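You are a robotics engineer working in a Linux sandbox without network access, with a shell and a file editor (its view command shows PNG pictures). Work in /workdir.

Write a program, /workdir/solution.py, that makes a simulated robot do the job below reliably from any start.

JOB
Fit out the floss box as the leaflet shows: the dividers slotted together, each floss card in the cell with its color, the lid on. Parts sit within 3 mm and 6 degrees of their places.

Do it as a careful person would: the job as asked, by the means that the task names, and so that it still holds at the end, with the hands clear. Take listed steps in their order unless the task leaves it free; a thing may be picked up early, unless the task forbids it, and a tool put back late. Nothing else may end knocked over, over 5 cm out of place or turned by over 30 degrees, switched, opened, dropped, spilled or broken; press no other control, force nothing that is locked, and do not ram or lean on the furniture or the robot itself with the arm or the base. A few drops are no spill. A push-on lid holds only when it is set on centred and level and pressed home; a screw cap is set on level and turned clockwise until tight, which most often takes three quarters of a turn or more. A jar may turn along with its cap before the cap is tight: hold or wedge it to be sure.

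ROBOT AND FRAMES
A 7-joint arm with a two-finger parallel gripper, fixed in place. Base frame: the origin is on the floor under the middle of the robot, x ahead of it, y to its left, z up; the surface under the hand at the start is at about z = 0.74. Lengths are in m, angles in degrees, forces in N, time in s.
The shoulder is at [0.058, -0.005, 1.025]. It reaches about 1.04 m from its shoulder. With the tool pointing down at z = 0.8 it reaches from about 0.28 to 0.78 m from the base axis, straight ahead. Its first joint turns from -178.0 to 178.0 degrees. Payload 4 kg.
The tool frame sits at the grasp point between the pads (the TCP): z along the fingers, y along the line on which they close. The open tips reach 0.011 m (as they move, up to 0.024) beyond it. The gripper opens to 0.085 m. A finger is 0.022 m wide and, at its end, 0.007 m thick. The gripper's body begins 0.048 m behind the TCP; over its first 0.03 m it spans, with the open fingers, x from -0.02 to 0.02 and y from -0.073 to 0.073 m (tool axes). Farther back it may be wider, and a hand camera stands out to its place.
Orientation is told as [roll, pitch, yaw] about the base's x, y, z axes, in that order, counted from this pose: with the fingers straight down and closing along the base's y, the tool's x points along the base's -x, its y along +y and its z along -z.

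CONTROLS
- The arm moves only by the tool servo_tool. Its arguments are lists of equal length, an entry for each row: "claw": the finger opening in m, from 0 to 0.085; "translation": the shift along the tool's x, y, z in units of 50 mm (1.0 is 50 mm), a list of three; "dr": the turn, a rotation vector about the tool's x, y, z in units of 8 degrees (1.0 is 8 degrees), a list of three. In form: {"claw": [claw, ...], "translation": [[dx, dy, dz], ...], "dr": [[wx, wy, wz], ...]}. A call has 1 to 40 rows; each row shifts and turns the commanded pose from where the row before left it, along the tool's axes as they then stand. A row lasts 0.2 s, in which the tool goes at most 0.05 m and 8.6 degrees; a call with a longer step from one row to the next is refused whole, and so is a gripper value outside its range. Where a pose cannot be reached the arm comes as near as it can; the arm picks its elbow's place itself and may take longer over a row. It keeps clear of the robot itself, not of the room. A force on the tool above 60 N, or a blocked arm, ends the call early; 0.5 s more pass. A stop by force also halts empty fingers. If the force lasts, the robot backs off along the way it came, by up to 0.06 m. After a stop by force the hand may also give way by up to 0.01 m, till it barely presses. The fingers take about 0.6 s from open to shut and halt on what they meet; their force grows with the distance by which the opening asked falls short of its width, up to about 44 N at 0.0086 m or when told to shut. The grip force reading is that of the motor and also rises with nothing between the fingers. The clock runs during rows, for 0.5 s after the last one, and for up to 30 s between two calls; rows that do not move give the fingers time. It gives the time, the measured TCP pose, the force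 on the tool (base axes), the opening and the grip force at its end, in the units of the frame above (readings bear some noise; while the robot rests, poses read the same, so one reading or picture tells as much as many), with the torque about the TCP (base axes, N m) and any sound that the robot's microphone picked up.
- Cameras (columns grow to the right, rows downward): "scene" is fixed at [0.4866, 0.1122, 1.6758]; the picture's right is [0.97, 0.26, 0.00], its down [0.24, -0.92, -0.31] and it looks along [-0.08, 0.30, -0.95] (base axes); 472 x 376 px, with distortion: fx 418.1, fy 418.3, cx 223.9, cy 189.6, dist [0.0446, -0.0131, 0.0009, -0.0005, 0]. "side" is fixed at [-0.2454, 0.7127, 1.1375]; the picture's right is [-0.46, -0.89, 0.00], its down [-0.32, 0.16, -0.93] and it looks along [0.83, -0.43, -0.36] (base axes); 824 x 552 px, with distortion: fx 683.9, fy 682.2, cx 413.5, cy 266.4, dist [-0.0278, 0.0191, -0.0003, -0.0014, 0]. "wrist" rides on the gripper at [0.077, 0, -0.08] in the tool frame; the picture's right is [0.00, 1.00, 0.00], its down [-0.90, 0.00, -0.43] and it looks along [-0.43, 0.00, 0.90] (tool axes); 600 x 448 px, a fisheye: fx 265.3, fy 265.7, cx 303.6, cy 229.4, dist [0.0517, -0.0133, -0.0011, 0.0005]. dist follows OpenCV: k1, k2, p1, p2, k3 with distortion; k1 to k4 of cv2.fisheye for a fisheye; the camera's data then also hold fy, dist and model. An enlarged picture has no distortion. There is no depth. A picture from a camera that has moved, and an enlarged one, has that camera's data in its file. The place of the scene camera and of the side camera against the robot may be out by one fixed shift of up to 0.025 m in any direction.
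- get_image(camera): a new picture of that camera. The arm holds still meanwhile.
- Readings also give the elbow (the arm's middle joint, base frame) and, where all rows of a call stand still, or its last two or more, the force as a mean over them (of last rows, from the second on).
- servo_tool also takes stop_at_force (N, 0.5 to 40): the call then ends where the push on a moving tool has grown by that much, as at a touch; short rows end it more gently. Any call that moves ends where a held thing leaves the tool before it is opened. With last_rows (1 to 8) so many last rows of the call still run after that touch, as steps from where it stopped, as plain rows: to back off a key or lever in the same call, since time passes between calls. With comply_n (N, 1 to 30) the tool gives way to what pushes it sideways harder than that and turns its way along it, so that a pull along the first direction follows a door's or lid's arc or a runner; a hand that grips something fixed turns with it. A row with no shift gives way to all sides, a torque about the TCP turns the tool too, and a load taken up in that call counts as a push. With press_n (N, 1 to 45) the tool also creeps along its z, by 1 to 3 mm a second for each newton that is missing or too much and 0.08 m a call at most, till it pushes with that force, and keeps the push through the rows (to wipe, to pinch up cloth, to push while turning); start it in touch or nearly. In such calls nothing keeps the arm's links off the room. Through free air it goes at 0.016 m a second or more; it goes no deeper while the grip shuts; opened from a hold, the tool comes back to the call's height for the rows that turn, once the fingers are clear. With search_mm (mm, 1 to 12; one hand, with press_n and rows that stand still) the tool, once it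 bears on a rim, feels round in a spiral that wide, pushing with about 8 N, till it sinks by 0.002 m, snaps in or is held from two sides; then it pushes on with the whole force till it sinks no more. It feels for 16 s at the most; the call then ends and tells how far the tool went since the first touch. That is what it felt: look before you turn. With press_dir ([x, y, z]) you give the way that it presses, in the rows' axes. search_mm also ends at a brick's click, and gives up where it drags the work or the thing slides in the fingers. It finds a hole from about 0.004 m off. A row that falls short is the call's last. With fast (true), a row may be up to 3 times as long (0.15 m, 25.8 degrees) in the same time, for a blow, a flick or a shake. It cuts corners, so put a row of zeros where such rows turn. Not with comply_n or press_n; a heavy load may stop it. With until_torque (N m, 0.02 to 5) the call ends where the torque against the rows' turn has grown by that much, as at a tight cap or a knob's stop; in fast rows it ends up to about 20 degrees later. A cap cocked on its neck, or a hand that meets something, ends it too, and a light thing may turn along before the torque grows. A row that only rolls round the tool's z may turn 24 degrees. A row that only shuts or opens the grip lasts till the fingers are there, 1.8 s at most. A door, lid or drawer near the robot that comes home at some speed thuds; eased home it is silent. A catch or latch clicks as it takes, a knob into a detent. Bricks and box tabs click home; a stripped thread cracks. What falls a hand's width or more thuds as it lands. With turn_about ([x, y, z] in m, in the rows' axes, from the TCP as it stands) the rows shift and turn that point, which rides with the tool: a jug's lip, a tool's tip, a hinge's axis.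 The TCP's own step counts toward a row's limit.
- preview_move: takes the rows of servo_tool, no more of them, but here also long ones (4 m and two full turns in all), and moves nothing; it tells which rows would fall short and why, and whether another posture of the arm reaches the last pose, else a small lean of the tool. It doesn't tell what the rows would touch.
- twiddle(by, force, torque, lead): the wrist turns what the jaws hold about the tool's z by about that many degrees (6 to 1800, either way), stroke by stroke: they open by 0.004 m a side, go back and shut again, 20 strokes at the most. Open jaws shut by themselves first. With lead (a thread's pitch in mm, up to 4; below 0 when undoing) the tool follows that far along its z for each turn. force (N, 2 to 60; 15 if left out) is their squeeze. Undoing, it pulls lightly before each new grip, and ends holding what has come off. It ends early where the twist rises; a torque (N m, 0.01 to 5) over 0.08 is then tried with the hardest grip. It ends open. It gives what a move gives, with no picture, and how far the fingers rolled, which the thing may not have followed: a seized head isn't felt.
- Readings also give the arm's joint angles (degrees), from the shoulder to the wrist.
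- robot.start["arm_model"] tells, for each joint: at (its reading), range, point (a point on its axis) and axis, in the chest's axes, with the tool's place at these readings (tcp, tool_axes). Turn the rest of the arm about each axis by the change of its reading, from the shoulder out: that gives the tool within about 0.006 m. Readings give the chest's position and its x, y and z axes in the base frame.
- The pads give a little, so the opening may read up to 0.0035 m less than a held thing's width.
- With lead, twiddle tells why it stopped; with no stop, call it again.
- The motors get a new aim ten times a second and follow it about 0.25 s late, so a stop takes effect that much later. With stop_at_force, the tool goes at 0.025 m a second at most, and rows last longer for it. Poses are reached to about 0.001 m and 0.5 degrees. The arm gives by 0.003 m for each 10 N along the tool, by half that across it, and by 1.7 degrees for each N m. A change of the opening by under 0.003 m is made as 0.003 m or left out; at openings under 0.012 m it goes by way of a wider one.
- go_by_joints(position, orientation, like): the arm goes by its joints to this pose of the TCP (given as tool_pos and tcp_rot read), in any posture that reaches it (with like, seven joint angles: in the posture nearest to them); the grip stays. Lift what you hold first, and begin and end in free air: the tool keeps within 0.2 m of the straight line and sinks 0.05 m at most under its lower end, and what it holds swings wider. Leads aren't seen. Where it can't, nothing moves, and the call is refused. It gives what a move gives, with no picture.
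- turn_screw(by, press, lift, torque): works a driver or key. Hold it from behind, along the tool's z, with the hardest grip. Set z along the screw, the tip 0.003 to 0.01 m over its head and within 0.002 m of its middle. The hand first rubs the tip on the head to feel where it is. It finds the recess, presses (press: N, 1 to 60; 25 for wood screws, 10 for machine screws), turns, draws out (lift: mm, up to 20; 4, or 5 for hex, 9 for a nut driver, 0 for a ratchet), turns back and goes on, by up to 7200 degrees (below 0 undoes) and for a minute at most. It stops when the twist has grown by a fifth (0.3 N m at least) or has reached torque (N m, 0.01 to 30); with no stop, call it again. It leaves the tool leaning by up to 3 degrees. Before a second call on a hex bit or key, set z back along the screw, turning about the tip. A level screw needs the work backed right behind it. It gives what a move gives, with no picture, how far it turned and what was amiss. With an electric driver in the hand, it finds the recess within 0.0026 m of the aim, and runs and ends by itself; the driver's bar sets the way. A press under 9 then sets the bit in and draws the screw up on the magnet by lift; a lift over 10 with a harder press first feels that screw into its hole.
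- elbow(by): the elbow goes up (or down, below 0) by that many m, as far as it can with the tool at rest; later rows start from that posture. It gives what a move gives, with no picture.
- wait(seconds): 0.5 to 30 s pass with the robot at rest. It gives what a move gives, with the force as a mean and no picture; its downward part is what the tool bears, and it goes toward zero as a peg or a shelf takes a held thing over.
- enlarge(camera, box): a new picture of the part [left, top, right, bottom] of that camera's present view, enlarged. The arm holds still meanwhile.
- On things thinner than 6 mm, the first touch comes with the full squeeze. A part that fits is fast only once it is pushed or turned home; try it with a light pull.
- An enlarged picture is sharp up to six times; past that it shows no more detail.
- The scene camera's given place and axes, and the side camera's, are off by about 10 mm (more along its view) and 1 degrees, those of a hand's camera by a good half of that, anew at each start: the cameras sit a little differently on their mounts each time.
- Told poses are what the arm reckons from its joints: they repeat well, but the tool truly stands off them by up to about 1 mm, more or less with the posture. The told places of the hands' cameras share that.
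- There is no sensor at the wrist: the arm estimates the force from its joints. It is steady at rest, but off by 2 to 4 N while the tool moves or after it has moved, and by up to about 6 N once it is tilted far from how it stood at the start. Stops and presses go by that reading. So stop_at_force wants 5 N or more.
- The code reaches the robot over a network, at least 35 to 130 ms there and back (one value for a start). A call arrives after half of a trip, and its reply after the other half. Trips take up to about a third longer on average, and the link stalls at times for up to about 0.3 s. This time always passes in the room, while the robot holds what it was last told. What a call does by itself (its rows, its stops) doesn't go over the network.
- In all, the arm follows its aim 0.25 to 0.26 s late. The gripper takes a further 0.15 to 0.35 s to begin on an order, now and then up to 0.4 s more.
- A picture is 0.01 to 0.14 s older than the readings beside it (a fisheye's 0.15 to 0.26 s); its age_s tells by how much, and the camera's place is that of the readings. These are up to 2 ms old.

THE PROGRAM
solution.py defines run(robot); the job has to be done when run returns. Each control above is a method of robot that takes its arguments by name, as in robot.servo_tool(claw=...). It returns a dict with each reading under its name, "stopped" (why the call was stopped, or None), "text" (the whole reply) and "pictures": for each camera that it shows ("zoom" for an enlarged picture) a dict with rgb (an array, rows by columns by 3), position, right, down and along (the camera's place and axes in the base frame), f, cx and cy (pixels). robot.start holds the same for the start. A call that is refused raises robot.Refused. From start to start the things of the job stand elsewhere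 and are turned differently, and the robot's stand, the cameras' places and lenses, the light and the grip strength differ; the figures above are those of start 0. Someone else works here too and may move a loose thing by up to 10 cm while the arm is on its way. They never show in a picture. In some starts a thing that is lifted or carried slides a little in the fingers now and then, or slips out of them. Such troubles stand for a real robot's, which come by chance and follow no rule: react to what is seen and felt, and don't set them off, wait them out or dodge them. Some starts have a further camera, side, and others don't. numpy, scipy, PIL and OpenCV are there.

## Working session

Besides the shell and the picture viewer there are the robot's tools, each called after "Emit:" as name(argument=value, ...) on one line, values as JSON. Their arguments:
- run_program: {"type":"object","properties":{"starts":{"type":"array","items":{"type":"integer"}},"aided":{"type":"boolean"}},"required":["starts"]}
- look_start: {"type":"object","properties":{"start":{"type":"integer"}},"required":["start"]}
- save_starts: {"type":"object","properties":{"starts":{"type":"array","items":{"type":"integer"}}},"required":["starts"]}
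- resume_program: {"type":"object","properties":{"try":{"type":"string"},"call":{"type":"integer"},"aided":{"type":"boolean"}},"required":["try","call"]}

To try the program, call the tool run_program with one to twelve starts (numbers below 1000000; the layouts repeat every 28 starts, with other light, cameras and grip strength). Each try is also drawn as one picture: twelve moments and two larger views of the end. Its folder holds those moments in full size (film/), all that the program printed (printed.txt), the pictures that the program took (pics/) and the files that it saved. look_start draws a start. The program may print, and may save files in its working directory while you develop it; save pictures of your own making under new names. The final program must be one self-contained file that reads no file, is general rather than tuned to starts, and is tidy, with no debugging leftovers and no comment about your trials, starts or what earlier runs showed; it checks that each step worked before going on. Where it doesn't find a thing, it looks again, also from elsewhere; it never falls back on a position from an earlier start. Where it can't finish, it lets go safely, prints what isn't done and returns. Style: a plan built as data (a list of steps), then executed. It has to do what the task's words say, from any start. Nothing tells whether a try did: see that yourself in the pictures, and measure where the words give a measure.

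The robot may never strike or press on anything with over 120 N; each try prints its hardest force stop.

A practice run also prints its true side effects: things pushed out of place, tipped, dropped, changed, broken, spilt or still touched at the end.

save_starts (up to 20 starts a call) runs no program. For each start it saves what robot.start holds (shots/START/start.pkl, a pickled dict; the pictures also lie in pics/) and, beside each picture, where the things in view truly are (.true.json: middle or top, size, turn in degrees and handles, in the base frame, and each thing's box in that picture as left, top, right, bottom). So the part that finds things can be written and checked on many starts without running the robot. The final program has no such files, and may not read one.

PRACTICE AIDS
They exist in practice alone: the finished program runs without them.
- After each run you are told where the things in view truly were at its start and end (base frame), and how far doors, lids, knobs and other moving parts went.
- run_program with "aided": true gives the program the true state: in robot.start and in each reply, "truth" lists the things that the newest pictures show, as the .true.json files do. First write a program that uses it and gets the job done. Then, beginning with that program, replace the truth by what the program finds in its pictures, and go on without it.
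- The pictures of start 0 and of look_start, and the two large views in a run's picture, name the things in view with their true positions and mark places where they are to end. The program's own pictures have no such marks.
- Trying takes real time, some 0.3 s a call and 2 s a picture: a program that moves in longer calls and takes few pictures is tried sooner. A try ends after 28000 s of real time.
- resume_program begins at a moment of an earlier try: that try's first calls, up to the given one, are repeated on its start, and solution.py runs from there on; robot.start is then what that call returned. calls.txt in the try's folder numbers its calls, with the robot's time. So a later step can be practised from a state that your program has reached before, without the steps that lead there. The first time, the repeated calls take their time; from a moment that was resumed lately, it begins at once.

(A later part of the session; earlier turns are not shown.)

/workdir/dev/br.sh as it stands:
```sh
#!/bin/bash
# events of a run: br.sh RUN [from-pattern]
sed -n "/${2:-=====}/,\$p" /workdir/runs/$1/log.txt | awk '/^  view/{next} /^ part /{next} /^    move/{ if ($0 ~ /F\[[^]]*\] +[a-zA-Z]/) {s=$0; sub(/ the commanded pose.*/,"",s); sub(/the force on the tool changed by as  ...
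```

```bash
cd /workdir; dev/br.sh 052_start19 | grep -vE "^ (felt|box|lid )|tipped|lid hold|stopped in row [0-9]+: touch|UNWIND" | cut -c1-150 | sed -n 1,90p
```

```text
===== find the box and the parts call 0 cpu 0
===== comb strips call 28 cpu 9
=== comb strip call 28 cpu 9
 take comb strip w4 lean 1 cost 1 claw 16 scoop False
=== comb strip call 49 cpu 11
 take comb strip w4 lean 1 cost 1 claw 16 scoop False
===== tab dividers call 74 cpu 14
=== tab divider call 74 cpu 14
=== tab divider call 95 cpu 16
  TILT c111 servo_tool d2 +1.4/2
  TILT c112 servo_tool d2 +1.4/0
=== tab divider call 116 cpu 17
  TILT c131 servo_tool d1 +0.7/2 d2 +0.7/3
=== tab divider call 137 cpu 19
 take tab divider w4 lean 1 cost 1 claw 16 scoop False
  TILT c150 servo_tool d1 +0.7/0 d2 +0.7/1
===== first row of cards call 166 cpu 22
=== teal card call 166 cpu 22
=== green card call 185 cpu 24
 take green card w1.5 lean 6 cost 7 claw 16 scoop False
 SINK failed
 SINK failed
 SINK failed
TROUBLE the green card does not go in
 put_down green card call 213
  refit green card v[86, 87] q0.38 False [553.8 355.3 750.8] y-144.4 t4.2 d[-3.1 -4.   0.1][-4.2  0.  -0. ] ERR[ 11.7 -20.7  17.2] ty59.0 tt90
 search green card 9 v90 at [553.7 350.3] 1.29 0.54/0.80* 0.52/0.80 0.48/0.80 0.38/0.80 [530.  386.8 754.7] y36.7 t90.0 ERR[ 0.1 -0.7  0.7] ty59.0 tt9
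 shelves green card call 260
 search green card 9 v95 at [679.5 251.2] 1.05 0.39/0.80* 0.38/0.80 0.38/0.74 0.33/0.75 [679.4 271.3 787.4] y2.9 t89.8 ERR[ 0.5 -1.1  0.4] ty-18.0 tt9
 take green card w1.5 lean 50 cost 78 claw 16.5 scoop False
  refit green card v[97] q0.59 False [465.9 415.9 797.9] y-135.8 t0.7 d[0.4 0.1 1.7][-0.2  0.8 -0. ] ERR[1.1 0.4 0.7] ty134.0 tt175
  TILT c284 servo_tool gre +1.1/180
=== yellow card call 290 cpu 57
  TILT c304 servo_tool gre +2.5/177
=== orange card call 309 cpu 59
=== red card call 328 cpu 61
 take green card w1.5 lean 6 cost 54 claw 6.5 scoop False
  TILT c358 servo_tool gre +2.6/173
  TILT c360 servo_tool gre -1.0/175
  TILT c361 servo_tool gre -2.4/180
  TILT c363 servo_tool gre +1.1/171
  TILT c381 servo_tool gre -2.4/180
 take green card w1.5 lean 6 cost 53 claw 6.5 scoop False
  TILT c389 servo_tool gre -2.4/178
===== second row of cards call 409 cpu 69
=== blue card call 409 cpu 69
  TILT c423 servo_tool gre -0.2/180
=== purple card call 438 cpu 72
 take purple card w1.5 lean 6 cost 7 claw 16 scoop False
 move c446 t780.5 [283.6 638.8 857. ] [  4.4  -4.1   0.  -24.6] e[-133.4  268.7    1.3] w0.0 j[  5  52  -1  67 -24] F[-0.3, 0.3, -0.5] stopped in row 
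TROUBLE the purple card slipped out
 search purple card 12 v157 at [284.4 639.8] 0.99 0.35/0.82* 0.33/0.82 0.31/0.82 0.26/0.82 [268.4 664.1 758.3] y47.9 t89.8 ERR[ 0.5 -0.8  1.3] ty108.0
 search purple card 12 v160 at [284.4 639.8] 1.00 0.34/0.85* 0.33/0.84 0.27/0.75 0.25/0.73 [298.1 636.2 758.2] y-137.7 t89.7 ERR[-0.1 -1.   1.3] ty108
 search purple card 12 v163 at [394.4 639.8] 0.97 0.34/0.82* 0.27/0.82 0.51/0.02 0.46/0.01 [268.3 662.4 757.8] y47.6 t89.2 ERR[ 0.5 -2.5  1.1] ty108.0
 search purple card 12 v166 at [339.4 735. ] 0.85 0.26/0.83* 0.22/0.81 0.26/0.63 0.20/0.79 [269.6 663.4 757.8] y47.7 t89.1 ERR[ 1.7 -1.5  1.1] ty108.0
 search purple card 12 v169 at [229.4 735. ] 1.10 0.40/0.87* 0.40/0.87 0.32/0.80 0.28/0.76 [269.4 665.2 759.3] y47.6 t90.1 ERR[1.5 0.3 2.3] ty108.0 tt
 shelves purple card call 486
 search purple card 12 v174 at [679.7 250.9] 1.29 0.51/0.86* [680.6 271.6 787.7] y4.4 t90.1 ERR[ 0.9 -0.9  0.7] ty162.0 tt90
 take purple card w1.5 lean 50 cost 79 claw 16.5 scoop False
=== pink card call 516 cpu 131
  TILT c530 servo_tool pin +1.7/3
  TILT c532 servo_tool pin -1.1/5
  TILT c534 servo_tool pin +1.7/3
  TILT c536 servo_tool pin -1.1/5
  TILT c546 servo_tool pin +0.3/2
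=== grey card call 551 cpu 133
  TILT c565 servo_tool pin +0.3/0 gry +1.7/5
  TILT c573 servo_tool gry -0.4/0
=== black card call 578 cpu 136
  TILT c592 servo_tool gry -1.8/6
 take blue card w1.5 lean 3 cost 6 claw 6.5 scoop False
 take blue card w1.5 lean 12 cost 61 claw 10 scoop True
 make_room blue card call 648
 put_down pink card call 655
 make_room blue card call 663
  TILT c670 servo_tool tea +2.5/2
 put_down teal card call 670
 make_room blue card call 705
  TILT c712 servo_tool gre -1.0/178
 put_down green card call 712
  TILT c713 servo_tool gre +1.1/170
 move c713 t1330.1 [466.8 415.4 861.2] [-0.1  0.1  0.  -0.4] e[-108.2  114.6   30.7] w0.0 j[-30  71  25  66 -17] F[-0.4, 0.5, -2.7] stopped in row 4: 
TROUBLE the green card slipped out
 make_room blue card call 718
TROUBLE there is no room to take the blue card
 make_room blue card call 724
TROUBLE there is no room to take the blue card
=== pink card call 732 cpu 178
  refit pink card v[256, 257] q0.28 False [556.3 350.5 750.8] y-144.3 t5.6 d[-2.3  1.3  0.1][ 5.6  0.  -0.1] ERR[ 13.7 -18.7  17.2] ty7.0 tt90
 search pink card 13 v260 at [553.7 350.3] 1.28 0.53/0.77* 0.50/0.77 0.48/0.77 0.41/0.76 [528.2 384.  754. ] y36.7 t89.7 ERR[ 0.4 -1.5  0.1] ty7.0 tt9
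```

```bash
cd /workdir; sed -n '/=== green card call 185/,/put_down green card call 213/p' runs/052_start19/log.txt | cut -c1-190 | head -60
```

```text
=== green card call 185 cpu 24
    move c186 t301.0 [265.4 678.9 868.1] [ 16.   17.5   0.  -24.6] e[-0.2 -0.2 -0.8] w85.3 j[-13  46 -12  68 -12] F[-0.2, -1.4, -2.3]  
  view 61 call 187
    move c188 t303.0 [222.6 693.1 841.3] [  3.9  -1.3   0.  -30.2] e[-0.3  0.3 -0.9] w85.3 j[  0  35   0  76 -30] F[1.2, 0.0, -0.5]  
  view 62 call 189
  refit green card v[61, 62] q0.92 True [237.2 703.3 749.9] y-134.2 t0.1 d[-1.   0.8 -0.2][ 0.1 -0.  -0.6] ERR[ 0.2 -0.7  0.4] ty-45.0 tt0
 take green card w1.5 lean 6 cost 7 claw 16 scoop False
    move c190 t305.7 [234.3 700.3 831.2] [  4.2  -4.4   0.  -30.2] e[ 0.1 -0.  -0.1] w15.6 j[  2  34   2  75 -32] F[-0.3, -0.2, -1.3]  
    move c191 t307.5 [235.9 702.  809.4] [  4.2  -4.3   0.  -30.1] e[ 0.1  0.  -0. ] w15.6 j[  2  35   2  73 -32] F[1.5, 0.1, 0.0]  
    move c192 t308.7 [235.7 702.2 809.7] [  4.2  -4.3   0.  -30.1] e w1.6 j[  2  35   1  73 -32] F[0.5, -0.2, 0.3]  
    move c193 t313.2 [460.8 412.8 856. ] [ 4.  -4.5  0.  -3.7] e[-0.1 -0.2  0.4] w1.6 j[ 1 82  0 50 -3] F[-0.3, -1.3, -0.2]  
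  view 63 call 194
  refit box v[63] q0.69 True [427.2 404.8 749.1] y-47.6 t0.0 d[ 0.4  0.1 -0. ][-0. -0. -0.] ERR[ 1.2 -1.2  0.6] ty-48.0 tt0
  view 64 call 195
  refit green card v[64] q0.90 True [462.4 413.7 797.3] y-137.6 t0.3 d[0.  0.3 0.8][-0.1  0.2 -0.1] ERR[-0.6 -1.4 -1.2] ty-48.0 tt3
    move c196 t314.8 [461.2 413.8 855. ] [ 4.  -4.5  0.  -3.7] e[-0.   0.4  0.1] w1.6 j[ 1 81  0 50 -3] F[0.6, -1.8, -0.1]  
    move c197 t317.4 [461.6 413.8 826.3] [ 3.9 -4.4  0.  -3.7] e[ 0.4  0.4 11. ] w1.6 j[ 0 83  0 47 -4] F[0.7, 0.5, -1.4] stopped in row 10: the force on the tool changed by as much as was a
  view 65 call 198
  refit green card v[65] q0.87 True [463.1 414.6 767.8] y-137.6 t0.0 d[0.1 0.  0.3][-0.  -0.1 -0. ] ERR[-0.9 -1.4 -0.7] ty-48.0 tt3
    move c199 t318.9 [461.2 413.3 829.1] [ 4.  -4.5  0.  -3.7] e[ 0.  -0.   0.8] w1.6 j[ 0 83  0 47 -4] F[1.5, -0.4, -2.4]  
 SINK failed
    move c200 t320.6 [461.2 413.2 854.3] [ 4.  -4.5  0.  -3.7] e[ 0.  -0.1 -0.3] w1.6 j[ 0 82  0 50 -4] F[-0.8, -1.8, -1.0]  
  view 66 call 201
  refit box v[66] q0.73 True [428.9 405.2 749.1] y-46.5 t0.0 d[ 0.8  1.6 -0. ][-0.  -0.   1.1] ERR[ 0.9 -0.8  0.6] ty-47.0 tt0
  view 67 call 202
  refit green card v[67] q0.88 True [462.9 414.  795.9] y-137.6 t0.1 d[-0.   0.   0.1][ 0. -0. -0.] ERR[-0.2 -1.  -0.6] ty-48.0 tt3
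    move c203 t322.2 [462.8 414.  854.9] [ 4.1 -4.4  0.  -2.6] e[ 0.2 -0.4  0.4] w1.6 j[ 0 81  0 51 -3] F[-1.0, -1.2, -0.4]  
    move c204 t324.8 [462.6 414.8 826.2] [ 4.  -4.3  0.  -2.7] e[-0.   0.4 10.9] w1.6 j[ 0 83  0 47 -3] F[-1.1, -0.8, -1.9] stopped in row 10: the force on the tool changed by as much as was
  view 68 call 205
  refit green card v[68] q0.86 True [464.1 415.5 768. ] y-136.6 t0.2 d[ 0.1 -0.   0.2][-0.  -0.2 -0. ] ERR[-0.9 -1.4 -0.5] ty-47.0 tt3
    move c206 t326.3 [462.4 413.8 829.3] [ 4.1 -4.4  0.  -2.6] e[-0.2 -0.5  1.1] w1.6 j[ 0 83  0 47 -3] F[-1.8, -1.5, -2.5]  
 SINK failed
    move c207 t327.9 [462.5 414.  855.1] [ 4.1 -4.4  0.  -2.6] e[-0.1 -0.3  0.8] w1.6 j[ 0 81  0 51 -3] F[0.7, 0.1, -1.8]  
  view 69 call 208
  refit box v[69] q0.69 True [430.3 405.2 749.1] y-45.5 t0.0 d[ 0.9  1.  -0. ][-0. -0.  1.] ERR[ 1.3 -1.8  0.6] ty-46.0 tt0
  view 70 call 209
  refit green card v[70] q0.88 True [464.2 414.9 797. ] y-136.6 t0.1 d[-0.1  0.   0.1][ 0.   0.1 -0. ] ERR[ 0.1 -1.1  0.5] ty-47.0 tt3
    move c210 t329.5 [463.7 414.3 853.7] [ 4.1 -4.3  0.  -1.6] e[-0.1 -0.6 -0.5] w1.6 j[ 0 81  1 51 -2] F[0.9, 0.2, -2.0]  
    move c211 t332.0 [463.7 414.2 825.9] [ 4.1 -4.3  0.  -1.6] e[-0.1 -0.7 10.7] w1.6 j[ 0 82  1 47 -2] F[0.6, -1.1, -1.0] stopped in row 9: the force on the tool changed by as much as was a
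  view 71 call 212
  refit green card v[71] q0.83 True [465.3 415.1 767.8] y-135.6 t0.1 d[-0.1 -0.1 -0. ][-0.   0.1  0. ] ERR[-0.7 -0.8  0.3] ty-46.0 tt3
    move c213 t333.5 [464.3 415.2 828.8] [ 4.1 -4.3  0.  -1.6] e[0.5 0.3 0.9] w1.6 j[ 0 82  1 47 -2] F[0.5, -1.9, -2.8]  
 SINK failed
TROUBLE the green card does not go in
 put_down green card call 213
```

```bash
cd /workdir; sed -n '/=== black card call 578/,/make_room blue card call 648/p' runs/052_start19/log.txt | grep -v "^  view" | cut -c1-170 | sed -n 12,80p
```

```text
    move c589 t1074.4 [382.6 408.  855.4] [ 0.1 -0.1  0.  -7.6] e[-0.4  0.1  0.2] w1.6 j[-32  86  26  58 -28] F[-0.2, 0.3, -0.1]  
    move c590 t1077.4 [382.9 408.5 814.9] [-0.2 -0.5 -0.  -7.6] e[-0.1  0.6  0.3] w1.6 j[-30  88  28  52 -30] F[0.2, -0.1, -0.5]  
    move c591 t1079.0 [382.6 407.8 811.5] [-0.2 -0.5 -0.  -7.6] e[-0.4 -0.1 -0.1] w1.6 j[-30  88  28  52 -30] F[-0.6, 0.2, -0.3]  
  TILT c592 servo_tool gry -1.8/6
    move c592 t1081.1 [383.4 407.6 811.7] [-0.2 -0.5 -0.  -7.5] e w8.1 j[-30  88  28  52 -30] F[-1.1, 0.3, -0.4]  
  tipped black card +0/0.73/0 w8.1 v207
    move c594 t1082.7 [383.1 407.2 819.1] [-0.2 -0.5 -0.  -7.5] e[ 0.3 -0.7 -0.4] w8.1 j[-30  88  28  53 -29] F[-0.3, -1.2, -2.9]  
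    move c595 t1083.6 [383.5 407.5 829. ] [-0.2 -0.5 -0.  -7.5] e[ 0.7 -0.4 -0.1] w8.1 j[-30  88  27  54 -29] F[-1.6, 0.7, -2.9]  
    move c596 t1085.3 [371.7 402.3 841.9] [ 0.1 -0.2  0.  -8.2] e[ 0.3 -0.4 -0. ] w85.3 j[-31  90  26  54 -29] F[0.2, -0.1, -0.4]  
  refit box v[208] q0.72 True [430.  406.7 749.1] y-45.5 t0.0 d[-0.6 -0.  -0. ][-0.  0. -0.] ERR[ 1.  -0.3  0.6] ty-46.0 tt0
  read grey card v208 True q0.67 [-0.   0.4  0.1] [-5.7 -0.   1. ] ERR[ 0.2 -0.2  0.6] ty-46.0 tt6
  read black card v208 True q0.78 [-0.  -1.8  0. ] [ 0.  0. -0.] ERR[ 0.3 -1.   0.6] ty-46.0 tt0
 settled black card False [1.8 0. ]
    move c598 t1087.0 [417.5 448.7 841.4] [ 0.1 -0.2  0.  -7.4] e[ 0.1  0.  -0.5] w85.3 j[-30  74  26  62 -25] F[-1.0, 0.0, 0.7]  
  refit box v[209] q0.65 True [431.  405.9 749.1] y-45.5 t0.0 d[ 1.2  0.1 -0. ][ 0. -0.  0.] ERR[ 2.  -1.1  0.6] ty-46.0 tt0
  read orange card v209 True q0.89 [ 0.  -0.2  0. ] [0. 0. 1.] ERR[ 1.4 -1.3  0.6] ty-46.0 tt0
  read red card v209 True q0.88 [ 0.  -0.5  0. ] [0. 0. 1.] ERR[ 0.7 -1.4  0.6] ty-46.0 tt0
 settled red card True [0.5 1. ]
    move c600 t1088.7 [430.4 436.2 842.6] [ 0.1 -0.2  0.  -5.7] e[0.2 0.5 0.7] w85.3 j[-31  74  27  62 -24] F[0.7, -0.2, 0.0]  
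  refit box v[210] q0.70 True [430.8 405.8 749.1] y-45.6 t0.0 d[-0.  -0.2  0. ][ 0.  -0.  -0.1] ERR[ 1.8 -1.2  0.6] ty-46.0 tt0
  read red card v210 True q0.82 [ 0.  -0.3  0. ] [ 0.  0. -0.] ERR[ 0.4 -1.3  0.6] ty-46.0 tt0
  read yellow card v210 True q0.89 [ 0.  -0.2  0. ] [0. 0. 1.] ERR[ 1.2 -0.6  0.6] ty-46.0 tt0
  read orange card v210 True q0.90 [ 0. -0.  0.] [ 0.  0. -0.] ERR[ 1.1 -1.3  0.6] ty-46.0 tt0
 settled orange card True [0. 0.]
    move c602 t1090.3 [441.4 423.1 842.3] [ 0.1 -0.2  0.  -4. ] e[-0.6 -0.4  0.4] w85.3 j[-32  75  27  62 -23] F[-0.9, -0.4, -0.3]  
  refit box v[211] q0.60 True [430.4 405.8 749.1] y-45.6 t0.0 d[-0.2 -0.3  0. ][-0. -0. -0.] ERR[ 1.4 -1.2  0.6] ty-46.0 tt0
  read orange card v211 True q0.89 [ 0. -0.  0.] [ 0.  0. -0.] ERR[ 0.8 -1.3  0.6] ty-46.0 tt0
  read green card v211 True q0.79 [-0.   1.5  0. ] [0. 0. 1.] ERR[ 0.5 -0.6  0.6] ty134.0 tt180
  read yellow card v211 True q0.89 [ 0.  -0.2  0. ] [0. 0. 1.] ERR[ 0.8 -0.6  0.6] ty-46.0 tt0
 settled yellow card True [0.3 1. ]
    move c604 t1091.8 [453.6 410.9 842. ] [ 0.1 -0.2  0.  -2.3] e[ 0.1 -0.4  0.1] w85.3 j[-32  75  27  62 -21] F[-0.3, 0.1, -2.2]  
  refit box v[212] q0.69 True [430.7 405.4 749.1] y-45.5 t0.0 d[ 0.4 -0.1 -0. ][ 0.  -0.   0.1] ERR[ 1.7 -1.6  0.6] ty-46.0 tt0
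  read yellow card v212 True q0.86 [0. 0. 0.] [0. 0. 0.] ERR[ 0.9 -0.8  0.6] ty-46.0 tt0
  read teal card v212 True q0.73 [ 0.  -1.5  0. ] [0. 0. 1.] ERR[ 0.8 -0.1  0.6] ty-46.0 tt0
  read green card v212 True q0.88 [-0.   1.5  0. ] [0. 0. 1.] ERR[ 0.7 -0.9  0.6] ty134.0 tt180
 settled green card True [1.5 1. ]
    move c606 t1093.5 [465.9 399.2 841.8] [ 0.1 -0.2  0.  -0.6] e[ 0.2  0.3 -0.1] w85.3 j[-31  75  27  62 -19] F[-1.4, -1.2, -0.6]  
  refit box v[213] q0.76 True [430.4 405.4 749.1] y-45.5 t0.0 d[-0.1 -0.2 -0. ][ 0. -0. -0.] ERR[ 1.4 -1.6  0.6] ty-46.0 tt0
  read green card v213 True q0.76 [0.  1.5 0. ] [0. 0. 0.] ERR[ 0.5 -0.9  0.6] ty134.0 tt180
  read teal card v213 True q0.85 [ 0.  -1.5  0. ] [0. 0. 1.] ERR[ 0.5 -0.2  0.6] ty-46.0 tt0
 settled teal card True [1.5 1. ]
    move c608 t1095.2 [419.1 352.9 841.7] [ 0.1 -0.2  0.  -0.6] e[ 0.  -0.3 -0.2] w85.3 j[-32  91  27  54 -22] F[-0.2, 0.3, -0.5]  
  refit box v[214] q0.76 True [429.6 406.  749.1] y-45.5 t0.0 d[-1.  -0.1 -0. ][ 0. -0.  0.] ERR[ 0.6 -1.   0.6] ty-46.0 tt0
  read purple card v214 True q0.81 [ 0.  -0.5  0. ] [0. 0. 1.] ERR[ 1.7 -0.3  0.6] ty-46.0 tt0
  read blue card v214 True q0.81 [ 0.  -1.5  0. ] [3.2 0.  1. ] ERR[ 15.1 -13.9   0.6] ty-46.0 tt0
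 take blue card w1.5 lean 3 cost 6 claw 6.5 scoop False
    move c610 t1097.5 [434.9 354.4 831.3] [2.3 2.1 0.  1.6] e[ 0.3 -0.3  0. ] w6.0 j[-34  88  26  53 -17] F[-1.9, -1.7, -2.6]  
    move c611 t1099.3 [433.6 355.4 809.3] [2.3 2.1 0.  1.4] e[-0.1 -0.2 -0. ] w6.0 j[-32  90  26  50 -18] F[-0.3, -1.3, -0.1]  
    move c612 t1100.3 [433.6 355.4 809.3] [2.3 2.1 0.  1.4] e w1.6 j[-32  90  26  50 -18] F[-0.5, -1.2, -0.2]  
    move c613 t1101.5 [430.5 359.6 815.4] [-0.2 -0.2 -0.  -0.1] e[0.4 0.8 0.8] w1.6 j[-30  89  28  52 -22] F[0.4, -1.1, -2.0]  
    move c614 t1103.0 [430.1 358.8 810.8] [-0.1 -0.1 -0.  -0.1] e[-0.  -0.  -0.8] w1.6 j[-30  89  28  51 -22] F[-1.3, 0.3, -1.1]  
    move c615 t1105.2 [430.1 358.8 810.9] [-0.1 -0.1 -0.  -0.1] e w8.1 j[-30  89  28  51 -22] F[-1.2, 0.2, -0.9]  
  tipped blue card +1/0.60/? w8.1 v215
    move c617 t1110.3 [429.8 358.5 811.1] [-0.1 -0.1 -0.  -0.1] e[-0.3 -0.3 -0.1] w8.1 j[-30  90  28  51 -22] F[-0.7, 0.3, -1.2]  
  tipped blue card +1/0.58/? w8.1 v216
    move c619 t1116.2 [429.8 358.6 811.1] [-0.1 -0.1 -0.  -0.1] e[-0.3 -0.2 -0.1] w8.1 j[-30  90  28  51 -22] F[-0.4, -0.5, -0.3]  
  tipped blue card +1/0.59/? w8.1 v217
    move c621 t1122.5 [429.8 358.5 811. ] [-0.1 -0.1 -0.  -0.1] e[-0.3 -0.3 -0.2] w8.1 j[-30  90  28  51 -22] F[-1.5, -1.3, 0.2]  
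  tipped blue card +1/0.59/? w8.1 v218
    move c623 t1129.2 [429.8 359.4 811. ] [-0.1 -0.1 -0.  -0.2] e[-0.3  0.6 -0.2] w8.1 j[-31  89  29  52 -23] F[0.4, -0.5, -2.0]  
  tipped blue card -0/0.52/? w8.1 v219
    move c625 t1130.7 [430.1 359.  818.8] [-0.1 -0.1 -0.  -0.1] e[ 0.1 -0.1 -0.3] w8.1 j[-31  89  29  53 -22] F[-1.2, -1.7, -3.6]  
    move c626 t1131.7 [429.7 358.5 829.3] [-0.1 -0.1 -0.  -0.1] e[-0.3 -0.6  0.2] w8.1 j[-32  89  28  54 -22] F[-0.3, -0.2, -2.4]  
    move c627 t1133.4 [418.2 353.5 842.4] [-0.1 -0.2 -0.  -0.6] e[-0.1 -0.4  0.5] w85.3 j[-32  91  27  54 -22] F[0.4, -0.4, -2.2]  
  refit box v[220] q0.75 True [429.9 405.8 749.1] y-45.4 t0.0 d[ 0.4  0.  -0. ][-0.  -0.   0.1] ERR[ 0.9 -0.2  0.6] ty-46.0 tt0
  read purple card v220 True q0.79 [ 0.  -0.2  0. ] [0. 0. 1.] ERR[1.9 0.7 0.6] ty-46.0 tt0
  read blue card v220 True q0.85 [-0.  -0.3  0.1] [-7.4 -0.   0. ] ERR[12.  -9.6  0.5] ty-46.0 tt0
 take blue card w1.5 lean 12 cost 61 claw 10 scoop True
    move c629 t1139.9 [421.9 354.5 833.3] [ 8.6 -8.5  0.   1.5] e[ 0.  -0.1 -0. ] w10.4 j[-29 104  34  34 -27] F[-1.1, -1.4, -1.3]  
```

```bash
cd /workdir; cat dev/w4.py; cat dev/lib.py; python dev/w4.py 052_start19 63 64 65 68
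```

```text
exec(open('/workdir/dev/lib.py').read())
a=sys.argv[1:]; run=a[0]; ims=[]
for n in a[1:]:
    v=V(run,int(n)); ims.append(v.rgb)
montage(ims,3,500,names=a[1:])
import glob,pickle,sys,time
src=''.join(open(f).read() for f in sorted(glob.glob('/workdir/src/*.py')))
exec(compile(src,'core','exec'))
np.set_printoptions(precision=2,suppress=True,linewidth=160)
def montage(ims,cols,size,out='/workdir/dev/a.png',names=None):
    o=[]
    for i,im in enumerate(ims):
        if im.ndim==2: im=np.dstack([np.clip(im*(255 if im.max()<=1.5 else 1),0,255).astype(np.uint8)]*3)
        k=size/max(im.shape[:2]); im=cv2.resize(im[:,:,::-1],None,fx=k,fy=k,interpolation=cv2.INTER_AREA if k<1 else cv2.INTER_CUBIC)
        c=np.zeros((size,size,3),np.uint8); c[:im.shape[0],:im.shape[1]]=im[:size,:size]
        if names: cv2.putText(c,str(names[i]),(3,14),0,0.45,(0,255,255),1)
        o.append(c)
    while len(o)%cols: o.append(o[0]*0)
    cv2.imwrite(out,np.vstack([np.hstack(o[i:i+cols]) for i in range(0,len(o),cols)]))
def loadview(e,mount):
    v=View.__new__(View); v.rgb=e['rgb']; v.lens=e['lens']; v.tool=e['tool']; v.width=e['width']; v.frame=v.tool@mount; v.cache={}; return v
def loadrun(s,run='012'):
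    return pickle.load(open(f'/workdir/runs/{run}_start{s}/data.pkl','rb'))
S12=[2,3,4,5,6,7,8,10,13,17,22,25]
def overlay(v,items,k=1,im=None):
    im=cv2.resize(v.rgb,None,fx=k,fy=k,interpolation=cv2.INTER_CUBIC) if im is None else im
    for it in items:
        sh,T=it[:2]; col=it[2] if len(it)>2 else (255,0,255)
        keep=sh.seen(T,v,it[3] if len(it)>3 else [])
        for u in (v.pixels(carry(T,sh.points[keep]))+.5)*k-.5:
            if abs(u).max()<5000: cv2.circle(im,(int(u[0]*16),int(u[1]*16)),12,col,-1,cv2.LINE_AA,4)
    return im
SH=lambda n: COMB if 'comb' in n else DIVIDER if 'div' in n else CARD
def restore(j,st):
    j.box=Thing('box',BOX,st['box']) if st['box'] is not None else None
    j.lid=Thing('lid',LID,st['lid']) if st['lid'] is not None else None
    j.parts=[Thing(n,SH(n),T) for n,T,_ in st['parts']]
    for p,(n,T,seat) in zip(j.parts,st['parts']): p.seat=seat
    for p,c,a in zip(j.parts,st.get('colours',[]),st.get('astray',[])): p.colours=c; p.astray=a
    j.rails=[Thing('rails',RAILS[p.shape],T) for p,T in zip(j.parts,st['rails'])]
    g=[slab(n,T,h) for n,T,h in st['ground']]; j.trays=[t for t in g if t.name=='tray']; j.mat=([t for t in g if t.name=='mat']+[None])[0]
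    j.held=None if st['held'] is None else j.lid if st['held']=='lid' else j.parts[st['held']]; j.hold=st['hold']
    return j
class FakeRobot:
    def __init__(s,start=0): s.start=pickle.load(open(f'/workdir/shots/{start}/start.pkl','rb'))
def V(run,n):
    d=glob.glob(f'/workdir/runs/{run}*')[0]; e=pickle.load(open(f'{d}/v{n}.pkl','rb')); e['rgb']=cv2.imdecode(e['png'],1)
    v=loadview(e,e['state']['mount']); v.state=e['state']; v.truth=e['truth']; v.n=n; return v
def J(v):
    j=restore(Job(FakeRobot()),v.state); j.eye.mount=v.state['mount']
    j.arm.__class__=type('A',(Arm,),dict(tool=v.tool,width=v.width)); j.arm.aim=v.tool
    if j.held: j.held.pose=v.tool@j.hold
    return j
def marks(v,sh,T,others=(),k=1,im=None):
    im=cv2.resize(v.rgb,None,fx=k,fy=k,interpolation=cv2.INTER_CUBIC) if im is None else im
    pts,uv,ac,w=edges_found(sh,T,v,1.5,others); p=v.pixels(carry(T,pts)); ok=np.minimum(1,1.5*w)*(abs(((p-uv)*ac).sum(1))<1.3)
    for u,o in zip((p+.5)*k-.5,ok): cv2.circle(im,(int(u[0]*16),int(u[1]*16)),16,(0,255,0) if o>.6 else (255,255,0) if o>0 else (255,0,0),-1,cv2.LINE_AA,4)
    return im
```

View /workdir/dev/a.png

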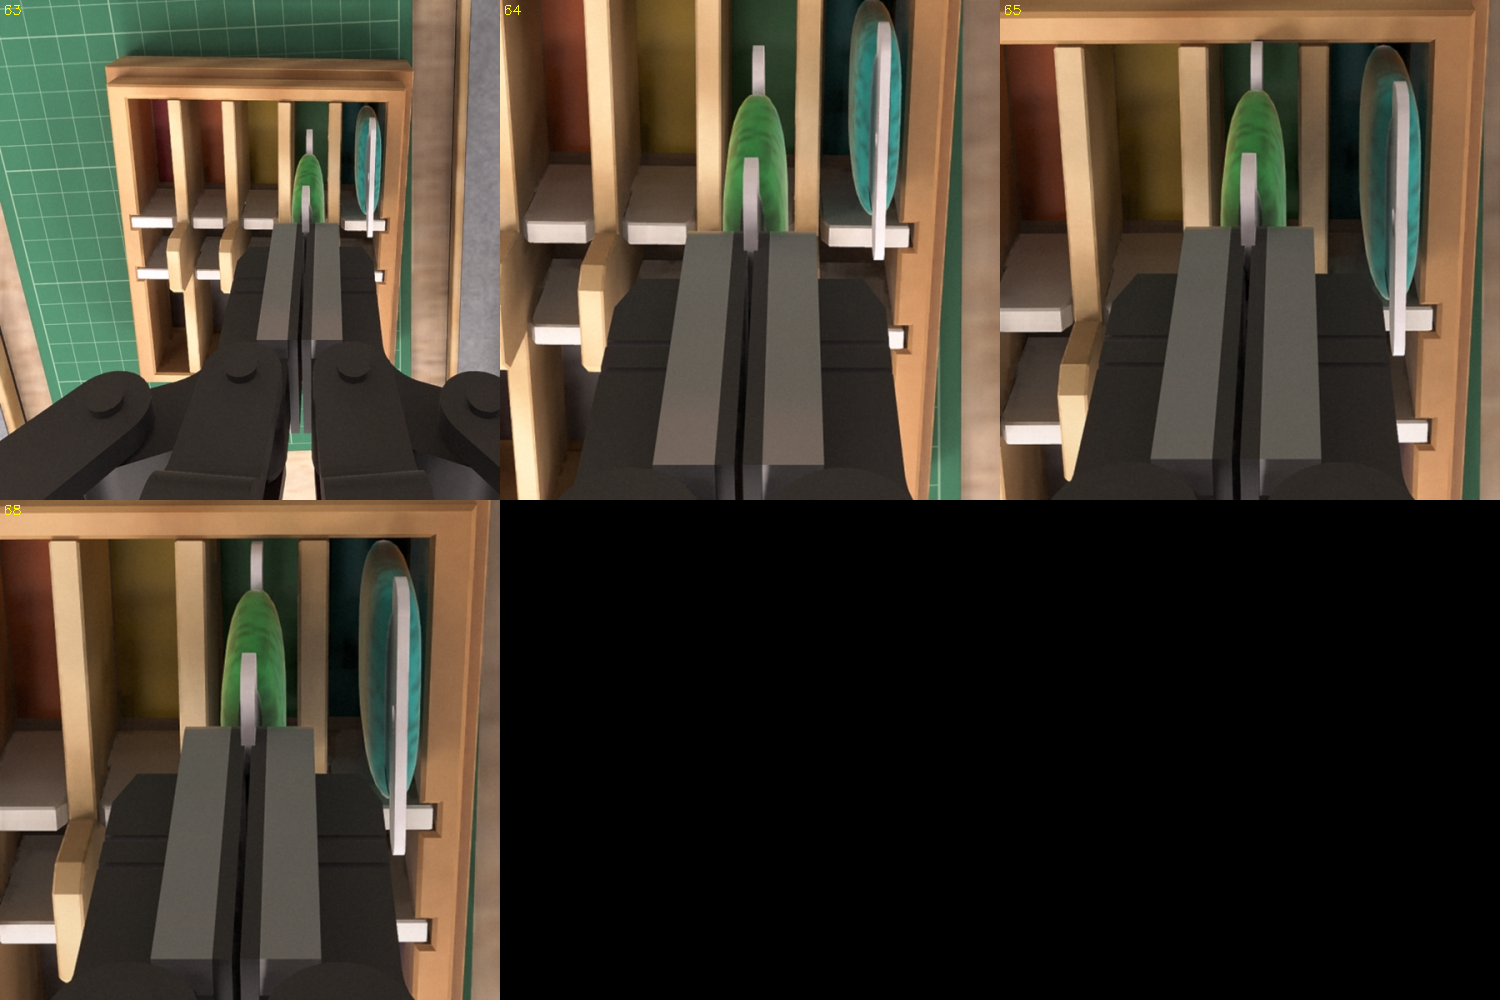

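```bash
cd /workdir; sed -n '/move c629 /,/move c672 /p' runs/052_start19/log.txt | grep -v "^  view" | sed 's/ j\[[^]]*\]//' | cut -c1-150 | head -64
```

```text
    move c629 t1139.9 [421.9 354.5 833.3] [ 8.6 -8.5  0.   1.5] e[ 0.  -0.1 -0. ] w10.4 F[-1.1, -1.4, -1.3]  
    move c630 t1141.7 [425.  357.6 811.5] [ 8.6 -8.5  0.   1.5] e[-0.  -0.3 -0.3] w10.4 F[-0.5, -0.1, 0.2]  
    move c631 t1142.7 [426.6 356.4 812.3] [ 8.6 -8.5  0.   1.7] e[-0.2  0.3  0.1] w10.4 F[-1.5, -0.7, -0.2]  
    move c632 t1143.7 [426.6 356.4 812.3] [ 8.6 -8.5  0.   1.7] e w1.6 F[-1.6, -0.6, -0.2]  
    move c633 t1144.7 [427.3 355.1 815.6] [ 8.3 -8.8  0.  -0.1] e[-0.1 -0.4 -0.3] w1.6 F[-0.8, -1.6, -1.6]  
    move c634 t1146.0 [427.5 355.1 812.9] [ 8.3 -8.8  0.  -0. ] e[ 0.1 -0.4  0. ] w1.6 F[-0.4, -2.3, 0.2]  
    move c635 t1148.2 [427.4 355.1 812.9] [ 8.3 -8.8  0.  -0. ] e w8.1 F[-0.5, -2.4, 0.3]  
  tipped blue card +1/0.59/? w8.1 v221
    move c637 t1153.3 [427.5 355.1 813.1] [ 8.3 -8.8  0.  -0. ] e[ 0.1 -0.2  0.2] w8.1 F[-2.1, -0.3, -1.6]  
  tipped blue card +1/0.58/? w8.1 v222
    move c639 t1159.0 [427.1 355.8 813. ] [ 8.3 -8.8  0.  -0.1] e[-0.3  0.5  0.1] w8.1 F[-2.3, -1.4, -2.8]  
  tipped blue card +1/0.56/? w8.1 v223
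    move c641 t1165.1 [427.9 355.7 813.1] [ 8.3 -8.8  0.  -0. ] e[0.5 0.4 0.2] w8.1 F[-2.7, -2.3, -1.1]  
  tipped blue card +1/0.54/? w8.1 v224
    move c643 t1171.8 [427.7 355.7 813.2] [ 8.3 -8.8  0.  -0.1] e[0.3 0.4 0.3] w8.1 F[-1.8, -1.4, 0.7]  
  tipped blue card -0/0.48/? w8.1 v225
    move c645 t1173.3 [426.7 353.9 821.3] [ 8.3 -8.8  0.   0. ] e[ 0.3 -0.4  0.4] w8.1 F[0.3, -1.0, -2.0]  
    move c646 t1174.3 [426.6 354.4 831.2] [ 8.3 -8.8  0.  -0. ] e[0.2 0.1 0.4] w8.1 F[-0.5, -1.0, -2.9]  
    move c647 t1175.7 [418.4 353.9 841.9] [-0.1 -0.1 -0.  -0.4] e[-0.2  0.3 -0. ] w84.8 F[-0.3, -1.2, -0.9]  
  refit box v[226] q0.77 True [429.7 405.7 749.1] y-45.5 t0.0 d[-0.1 -0.2  0. ][-0.  -0.  -0.1] ERR[ 0.7 -0.3  0.6] ty-46.0 tt0
  read purple card v226 True q0.79 [ 0.  -0.2  0. ] [0. 0. 1.] ERR[1.6 0.6 0.6] ty-46.0 tt0
  read blue card v226 True q0.77 [-0.  -1.4  0.1] [-9.8  0.  -0. ] ERR[11.8 -9.8  0.4] ty-46.0 tt0
 make_room blue card call 648
    move c649 t1181.6 [406.4 365.7 842. ] [-0.1 -0.1 -0.  -2.3] e[-0.  -0.   0.1] w84.8 F[1.5, -0.5, -1.8]  
  refit box v[227] q0.76 True [429.8 406.1 749.1] y-45.4 t0.0 d[-0.2  0.4 -0. ][ 0.  -0.   0.1] ERR[0.8 0.1 0.6] ty-46.0 tt0
  read blue card v227 True q0.81 [ 0.  -1.7  0.1] [-10.7  -0.   -0. ] ERR[12.1 -9.4  0.4] ty-46.0 tt0
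  read pink card v227 True q0.72 [ 0.  -0.2  0. ] [0. 0. 1.] ERR[ 0.8 -0.9  0.6] ty-45.0 tt0
  read purple card v227 True q0.83 [ 0.  -0.2  0. ] [0. 0. 1.] ERR[1.8 1.  0.6] ty-46.0 tt0
    move c651 t1183.6 [394.8 378.1 842.1] [-0.1 -0.1 -0.  -4.2] e[ 0.1 -0.1  0.2] w84.8 F[0.5, -1.2, -2.2]  
  refit box v[228] q0.63 True [430.1 406.5 749.1] y-45.4 t0.0 d[-0.   0.4 -0. ][-0.   0.  -0.1] ERR[1.1 0.5 0.6] ty-46.0 tt0
  read purple card v228 True q0.79 [ 0.  -0.2  0. ] [0. 0. 1.] ERR[2.  1.4 0.6] ty-46.0 tt0
  read grey card v228 True q0.58 [ 0.  -0.3  0.1] [-7.4 -0.1  1. ] ERR[ 0.3 -0.6  0.5] ty-46.0 tt7
  read pink card v228 True q0.86 [ 0.  -0.5  0. ] [0. 0. 1.] ERR[ 1.3 -0.7  0.6] ty-45.0 tt0
 take pink card w1.5 lean 0 cost 29 claw 6.5 scoop False
    move c653 t1186.5 [407.3 383.1 829.8] [ 0.3  0.   0.  -2.7] e[ 0.  -0.2 -0.1] w5.7 F[0.4, 0.0, -1.9]  
    move c654 t1188.3 [407.4 383.  807.6] [ 0.3  0.   0.  -2.6] e[ 0.1 -0.3 -0.3] w5.7 F[0.0, -0.9, -0.4]  
    move c655 t1189.5 [407.5 383.  807.7] [ 0.3  0.   0.  -2.6] e w1.6 F[0.1, -0.9, -0.4]  
 put_down pink card call 655
    move c656 t1192.8 [553.4 349.7 827.4] [-0.1 -0.2 -0.   0.1] e[-0.1 -0.5 -0.1] w1.6 F[-2.0, -0.1, 0.0]  
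    move c657 t1196.2 [553.6 350.4 809. ] [-0.1 -0.2 -0.   0. ] e[0.1 0.2 4.5] w1.6 F[-1.2, -1.6, -0.3] stopped in row 13: the force on the tool chang
    move c658 t1198.6 [553.6 350.5 809. ] [-0.1 -0.2 -0.   0. ] e w8.1 F[-0.9, -1.3, -0.8]  
  tipped pink card +0/0.44/0 w8.1 v229
    move c660 t1200.1 [553.8 350.4 817.6] [-0.1 -0.2 -0.   0.1] e[ 0.2 -0.   0.6] w8.1 F[-0.5, -1.6, -2.3]  
    move c661 t1201.1 [553.4 350.6 830.1] [-0.1 -0.2 -0.   0. ] e[-0.2  0.2 -0.6] w8.1 F[-0.1, -1.7, -1.0]  
    move c662 t1202.9 [418.4 354.5 841.1] [ 0.2  0.1  0.  -0.3] e[-0.4  0.2 -0.8] w84.8 F[0.6, -0.4, -3.1]  
  refit box v[230] q0.78 True [429.7 406.  749.1] y-45.4 t0.0 d[ 0.1 -0.6 -0. ][ 0. -0.  0.] ERR[ 0.7 -0.   0.6] ty-46.0 tt0
  read purple card v230 True q0.79 [ 0.  -0.5  0. ] [0. 0. 1.] ERR[1.9 0.7 0.6] ty-46.0 tt0
  read blue card v230 True q0.76 [ 0.  -1.4  0.1] [-9.8  0.  -0. ] ERR[11.9 -9.5  0.4] ty-46.0 tt0
 make_room blue card call 663
    move c664 t1208.3 [406.5 365.9 841.7] [ 0.2  0.1  0.  -2.1] e[-0.  -0.  -0.2] w84.8 F[-1.3, -1.8, -2.1]  
  refit box v[231] q0.80 True [429.8 406.1 749.1] y-45.3 t0.0 d[-0.   0.2 -0. ][ 0.  -0.   0.1] ERR[0.8 0.1 0.6] ty-46.0 tt0
  read blue card v231 True q0.84 [ 0.  -1.7  0.1] [-10.7   0.   -0. ] ERR[12.2 -9.4  0.4] ty-46.0 tt0
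  read purple card v231 True q0.86 [ 0.  -0.2  0. ] [0. 0. 1.] ERR[1.9 1.  0.6] ty-46.0 tt0
    move c666 t1210.5 [465.  399.2 841.9] [ 0.2  0.1  0.  -0.2] e[ 0.1 -0.4 -0. ] w84.8 F[-1.9, -0.6, -2.0]  
  refit box v[232] q0.78 True [430.4 405.2 749.1] y-45.4 t0.0 d[ 1.  -0.3 -0. ][ 0.  -0.  -0.1] ERR[ 1.4 -0.8  0.6] ty-46.0 tt0
  read green card v232 True q0.77 [0.  1.5 0. ] [0. 0. 0.] ERR[ 0.4 -1.   0.6] ty134.0 tt180
  read teal card v232 True q0.84 [ 0.  -1.5  0. ] [0. 0. 1.] ERR[ 0.5 -0.3  0.6] ty-46.0 tt0
 take teal card w1.5 lean 0 cost 6 claw 6.5 scoop False
    move c668 t1212.1 [478.2 402.7 831.8] [-0.2 -0.2 -0.   1.3] e[-0.3 -0.   0.4] w6.0 F[-0.5, -0.8, -1.4]  
    move c669 t1213.9 [479.1 402.7 809.4] [-0.1 -0.3 -0.   1.4] e[ 0.6 -0.   0. ] w6.0 F[1.0, -0.8, 0.8]  
  TILT c670 servo_tool tea +2.5/2
    move c670 t1215.2 [479.1 402.7 809.6] [-0.1 -0.3 -0.   1.4] e w1.6 F[0.7, -0.7, 0.9]  
 put_down teal card call 670
    move c671 t1218.3 [609.9 392.5 829. ] [-0.  -0.1 -0.   0.1] e[-0.7 -0.4  0. ] w1.6 F[0.3, -1.1, -0.6]  
```

```bash
cd /workdir; python dev/w4.py 052_start19 214 215 218 219 220 225
```

```text
(no output)
```

View /workdir/dev/a.png

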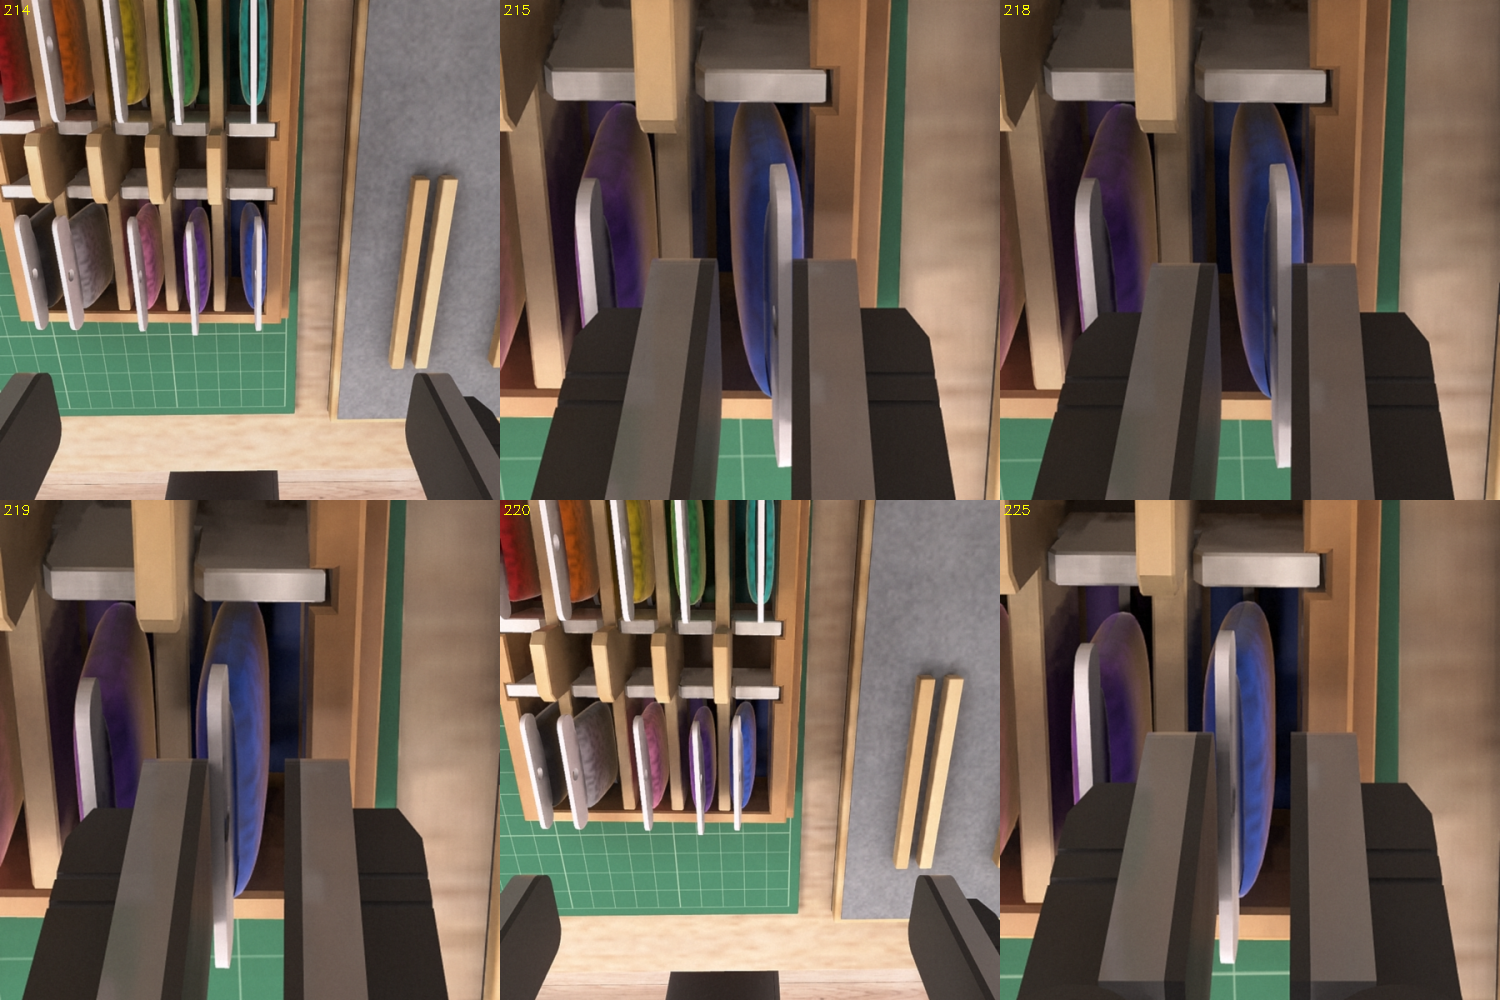

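```bash
cd /workdir; cat src/c_fit.py | sed -n 1,339p | grep -n "^def " ; sed -n '/^def flange_contrast/,/^def [a-z_]*(/p' src/c_fit.py; sed -n '/^def grid/,/^def [a-z_]*(/p' src/c_fit.py;  sed -n '/^def fit/,/^def [a-z_]*(/p' src/c_fit.py
```

```text
5:def match(shape, frames, view, slack, points, ways):
18:def nudged(shape, frame, by):
23:def edge_offsets(view, faint, points, ways, reach):
40:def edges_found(shape, frame, view, reach, others=()):
50:def fit(shape, frame, views, spread, others=(), rounds=4, tries=500):
87:def hues(rgb):
94:def blob(views, middle, half, grain, colour, width):
103:def box_guesses(view, middle, half):
120:def solve_mount(mount, box, views, found, felt=0.0):
138:def tray_guesses(view, middle, half):
165:def apart(guesses, distance):
174:def grid(frame, halves, step, turns):
181:def hunt(shape, frames, views, spread, count, distance, others=()):
189:def white_topped(frames, views, count):
200:def colour_at(points, views):
204:def face_colour(shape, frame, views):
209:def shade(rgb):
216:def likeness(view, colour):
222:def flange_contrast(frames, view, white):
241:def way_of(view, points, ways):
247:def in_sight(view, points, cloud):
262:def without_edges(view, things, cloud):
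277:def attitudes(shape):
286:def scan(part, views, floor, cloud):
317:def unlike(shape, guesses, count):
328:def support(part, frame, views, others, cloud):
def flange_contrast(frames, view, white):
    """For each pose of an upright card: how much whiter its upper flange is than what lies beside it."""
    rgb = cv2.GaussianBlur(view.rgb, (0, 0), 0.8) / np.float32(white)
    whiteness = 3 * rgb.min(2) - 2 * rgb.max(2)
    whiteness = np.clip(whiteness / np.float32(np.percentile(whiteness, 99.5)), 0, 1)
    eyes = carry(inv(frames), view.frame[None, :3, 3])[:, 0]
    foot = 7.5 * eyes[:, 1] / eyes[:, 2]
    low, high = np.minimum(foot, 0) - 0.75, np.maximum(foot, 0) + 0.75
    lines = np.stack([0 * foot - 0.35, 0 * foot + 0.35, foot, low - 0.5, high + 0.5], 1)
    points = np.stack(np.broadcast_arrays(np.linspace(-15, 15, 11), lines[..., None], CARD.height), -1)
    found = sample(whiteness, view.pixels(carry(frames, points.reshape(len(frames), -1, 3))))
    return found.reshape(points.shape[:3]).mean(2) @ (0.35, 0.35, 0.3, -0.5, -0.5)


# ---------------------------------------------------------------- searching for a part that lies anyhow

VOXEL = 2.5


def way_of(view, points, ways):
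def grid(frame, halves, step, turns):
    """Poses over a block of places round frame, each with all the given turns."""
    ticks = [np.arange(-(h // step), h // step + 1) * step for h in halves]
    places = pose(np.stack(np.meshgrid(*ticks), -1).reshape(-1, 3))
    return (frame @ places[:, None] @ np.asarray(turns)[None]).reshape(-1, 4, 4)


def hunt(shape, frames, views, spread, count, distance, others=()):
def fit(shape, frame, views, spread, others=(), rounds=4, tries=500):
    """The pose near frame that suits the pictures best, and the share of its edges that are found (0 to 1).

    spread tells how far it may be off: along and about the shape's own axes.
    """
    spread, by = np.asarray(spread, float), np.zeros(6)
    sway = max(spread[:3].max(), np.radians(spread[3:].max()) * norm(shape.high - shape.low) / 3)
    rng = np.random.default_rng(0)
    crowd = by[None]
    for k in range(rounds):
        scale = 0.5 ** k
        keeps = [np.flatnonzero(shape.seen(nudged(shape, frame, by), view, others)) for view in views]
        keeps = [keep[::1 + len(keep) // 130] for keep in keeps]
        crowd = np.vstack([crowd, crowd[rng.integers(len(crowd), size=tries)] +
                           rng.uniform(-1, 1, (tries, 6)) * spread * scale])
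        frames = nudged(shape, frame, crowd)
        score = sum(match(shape, frames, view, sway * scale / 4, shape.points[keep], shape.ways[keep])
                    for view, keep in zip(views, keeps)) / max(1, sum(map(len, keeps)))
        crowd = crowd[np.argsort(0.01 * ((crowd / np.maximum(spread, 1e-9)) ** 2).sum(1) - score)[:12]]
        by = crowd[0]
    for reach in (3, 2, 1.5):
        found = [(view, *edges_found(shape, nudged(shape, frame, by), view, reach, others)) for view in views]
        weight = np.concatenate([f[4] for f in found])
        for _ in range(2):
            frames = nudged(shape, frame, by + np.vstack([np.zeros(6), 0.01 * np.eye(6)]))
            misses = np.hstack([((view.pixels(carry(frames, points)) - uv) * across).sum(2)
                                for view, points, uv, across, _ in found])
            slopes = (misses[1:] - misses[0]) / 0.01
            pull = slopes * weight / (1 + (misses[0] / (0.4 * reach)) ** 2)
            prior = 10 / np.maximum(spread, 1e-4) ** 2
            by = by - np.linalg.solve(pull @ slopes.T + np.diag(prior), pull @ misses[0] + prior * by)
    return nudged(shape, frame, by), float((np.minimum(1, 1.5 * weight) * (abs(misses[0]) < 1.3)).mean())


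CHROMA = np.float32([[1, 0], [-.5, .866], [-.5, -.866]])


def hues(rgb):
```

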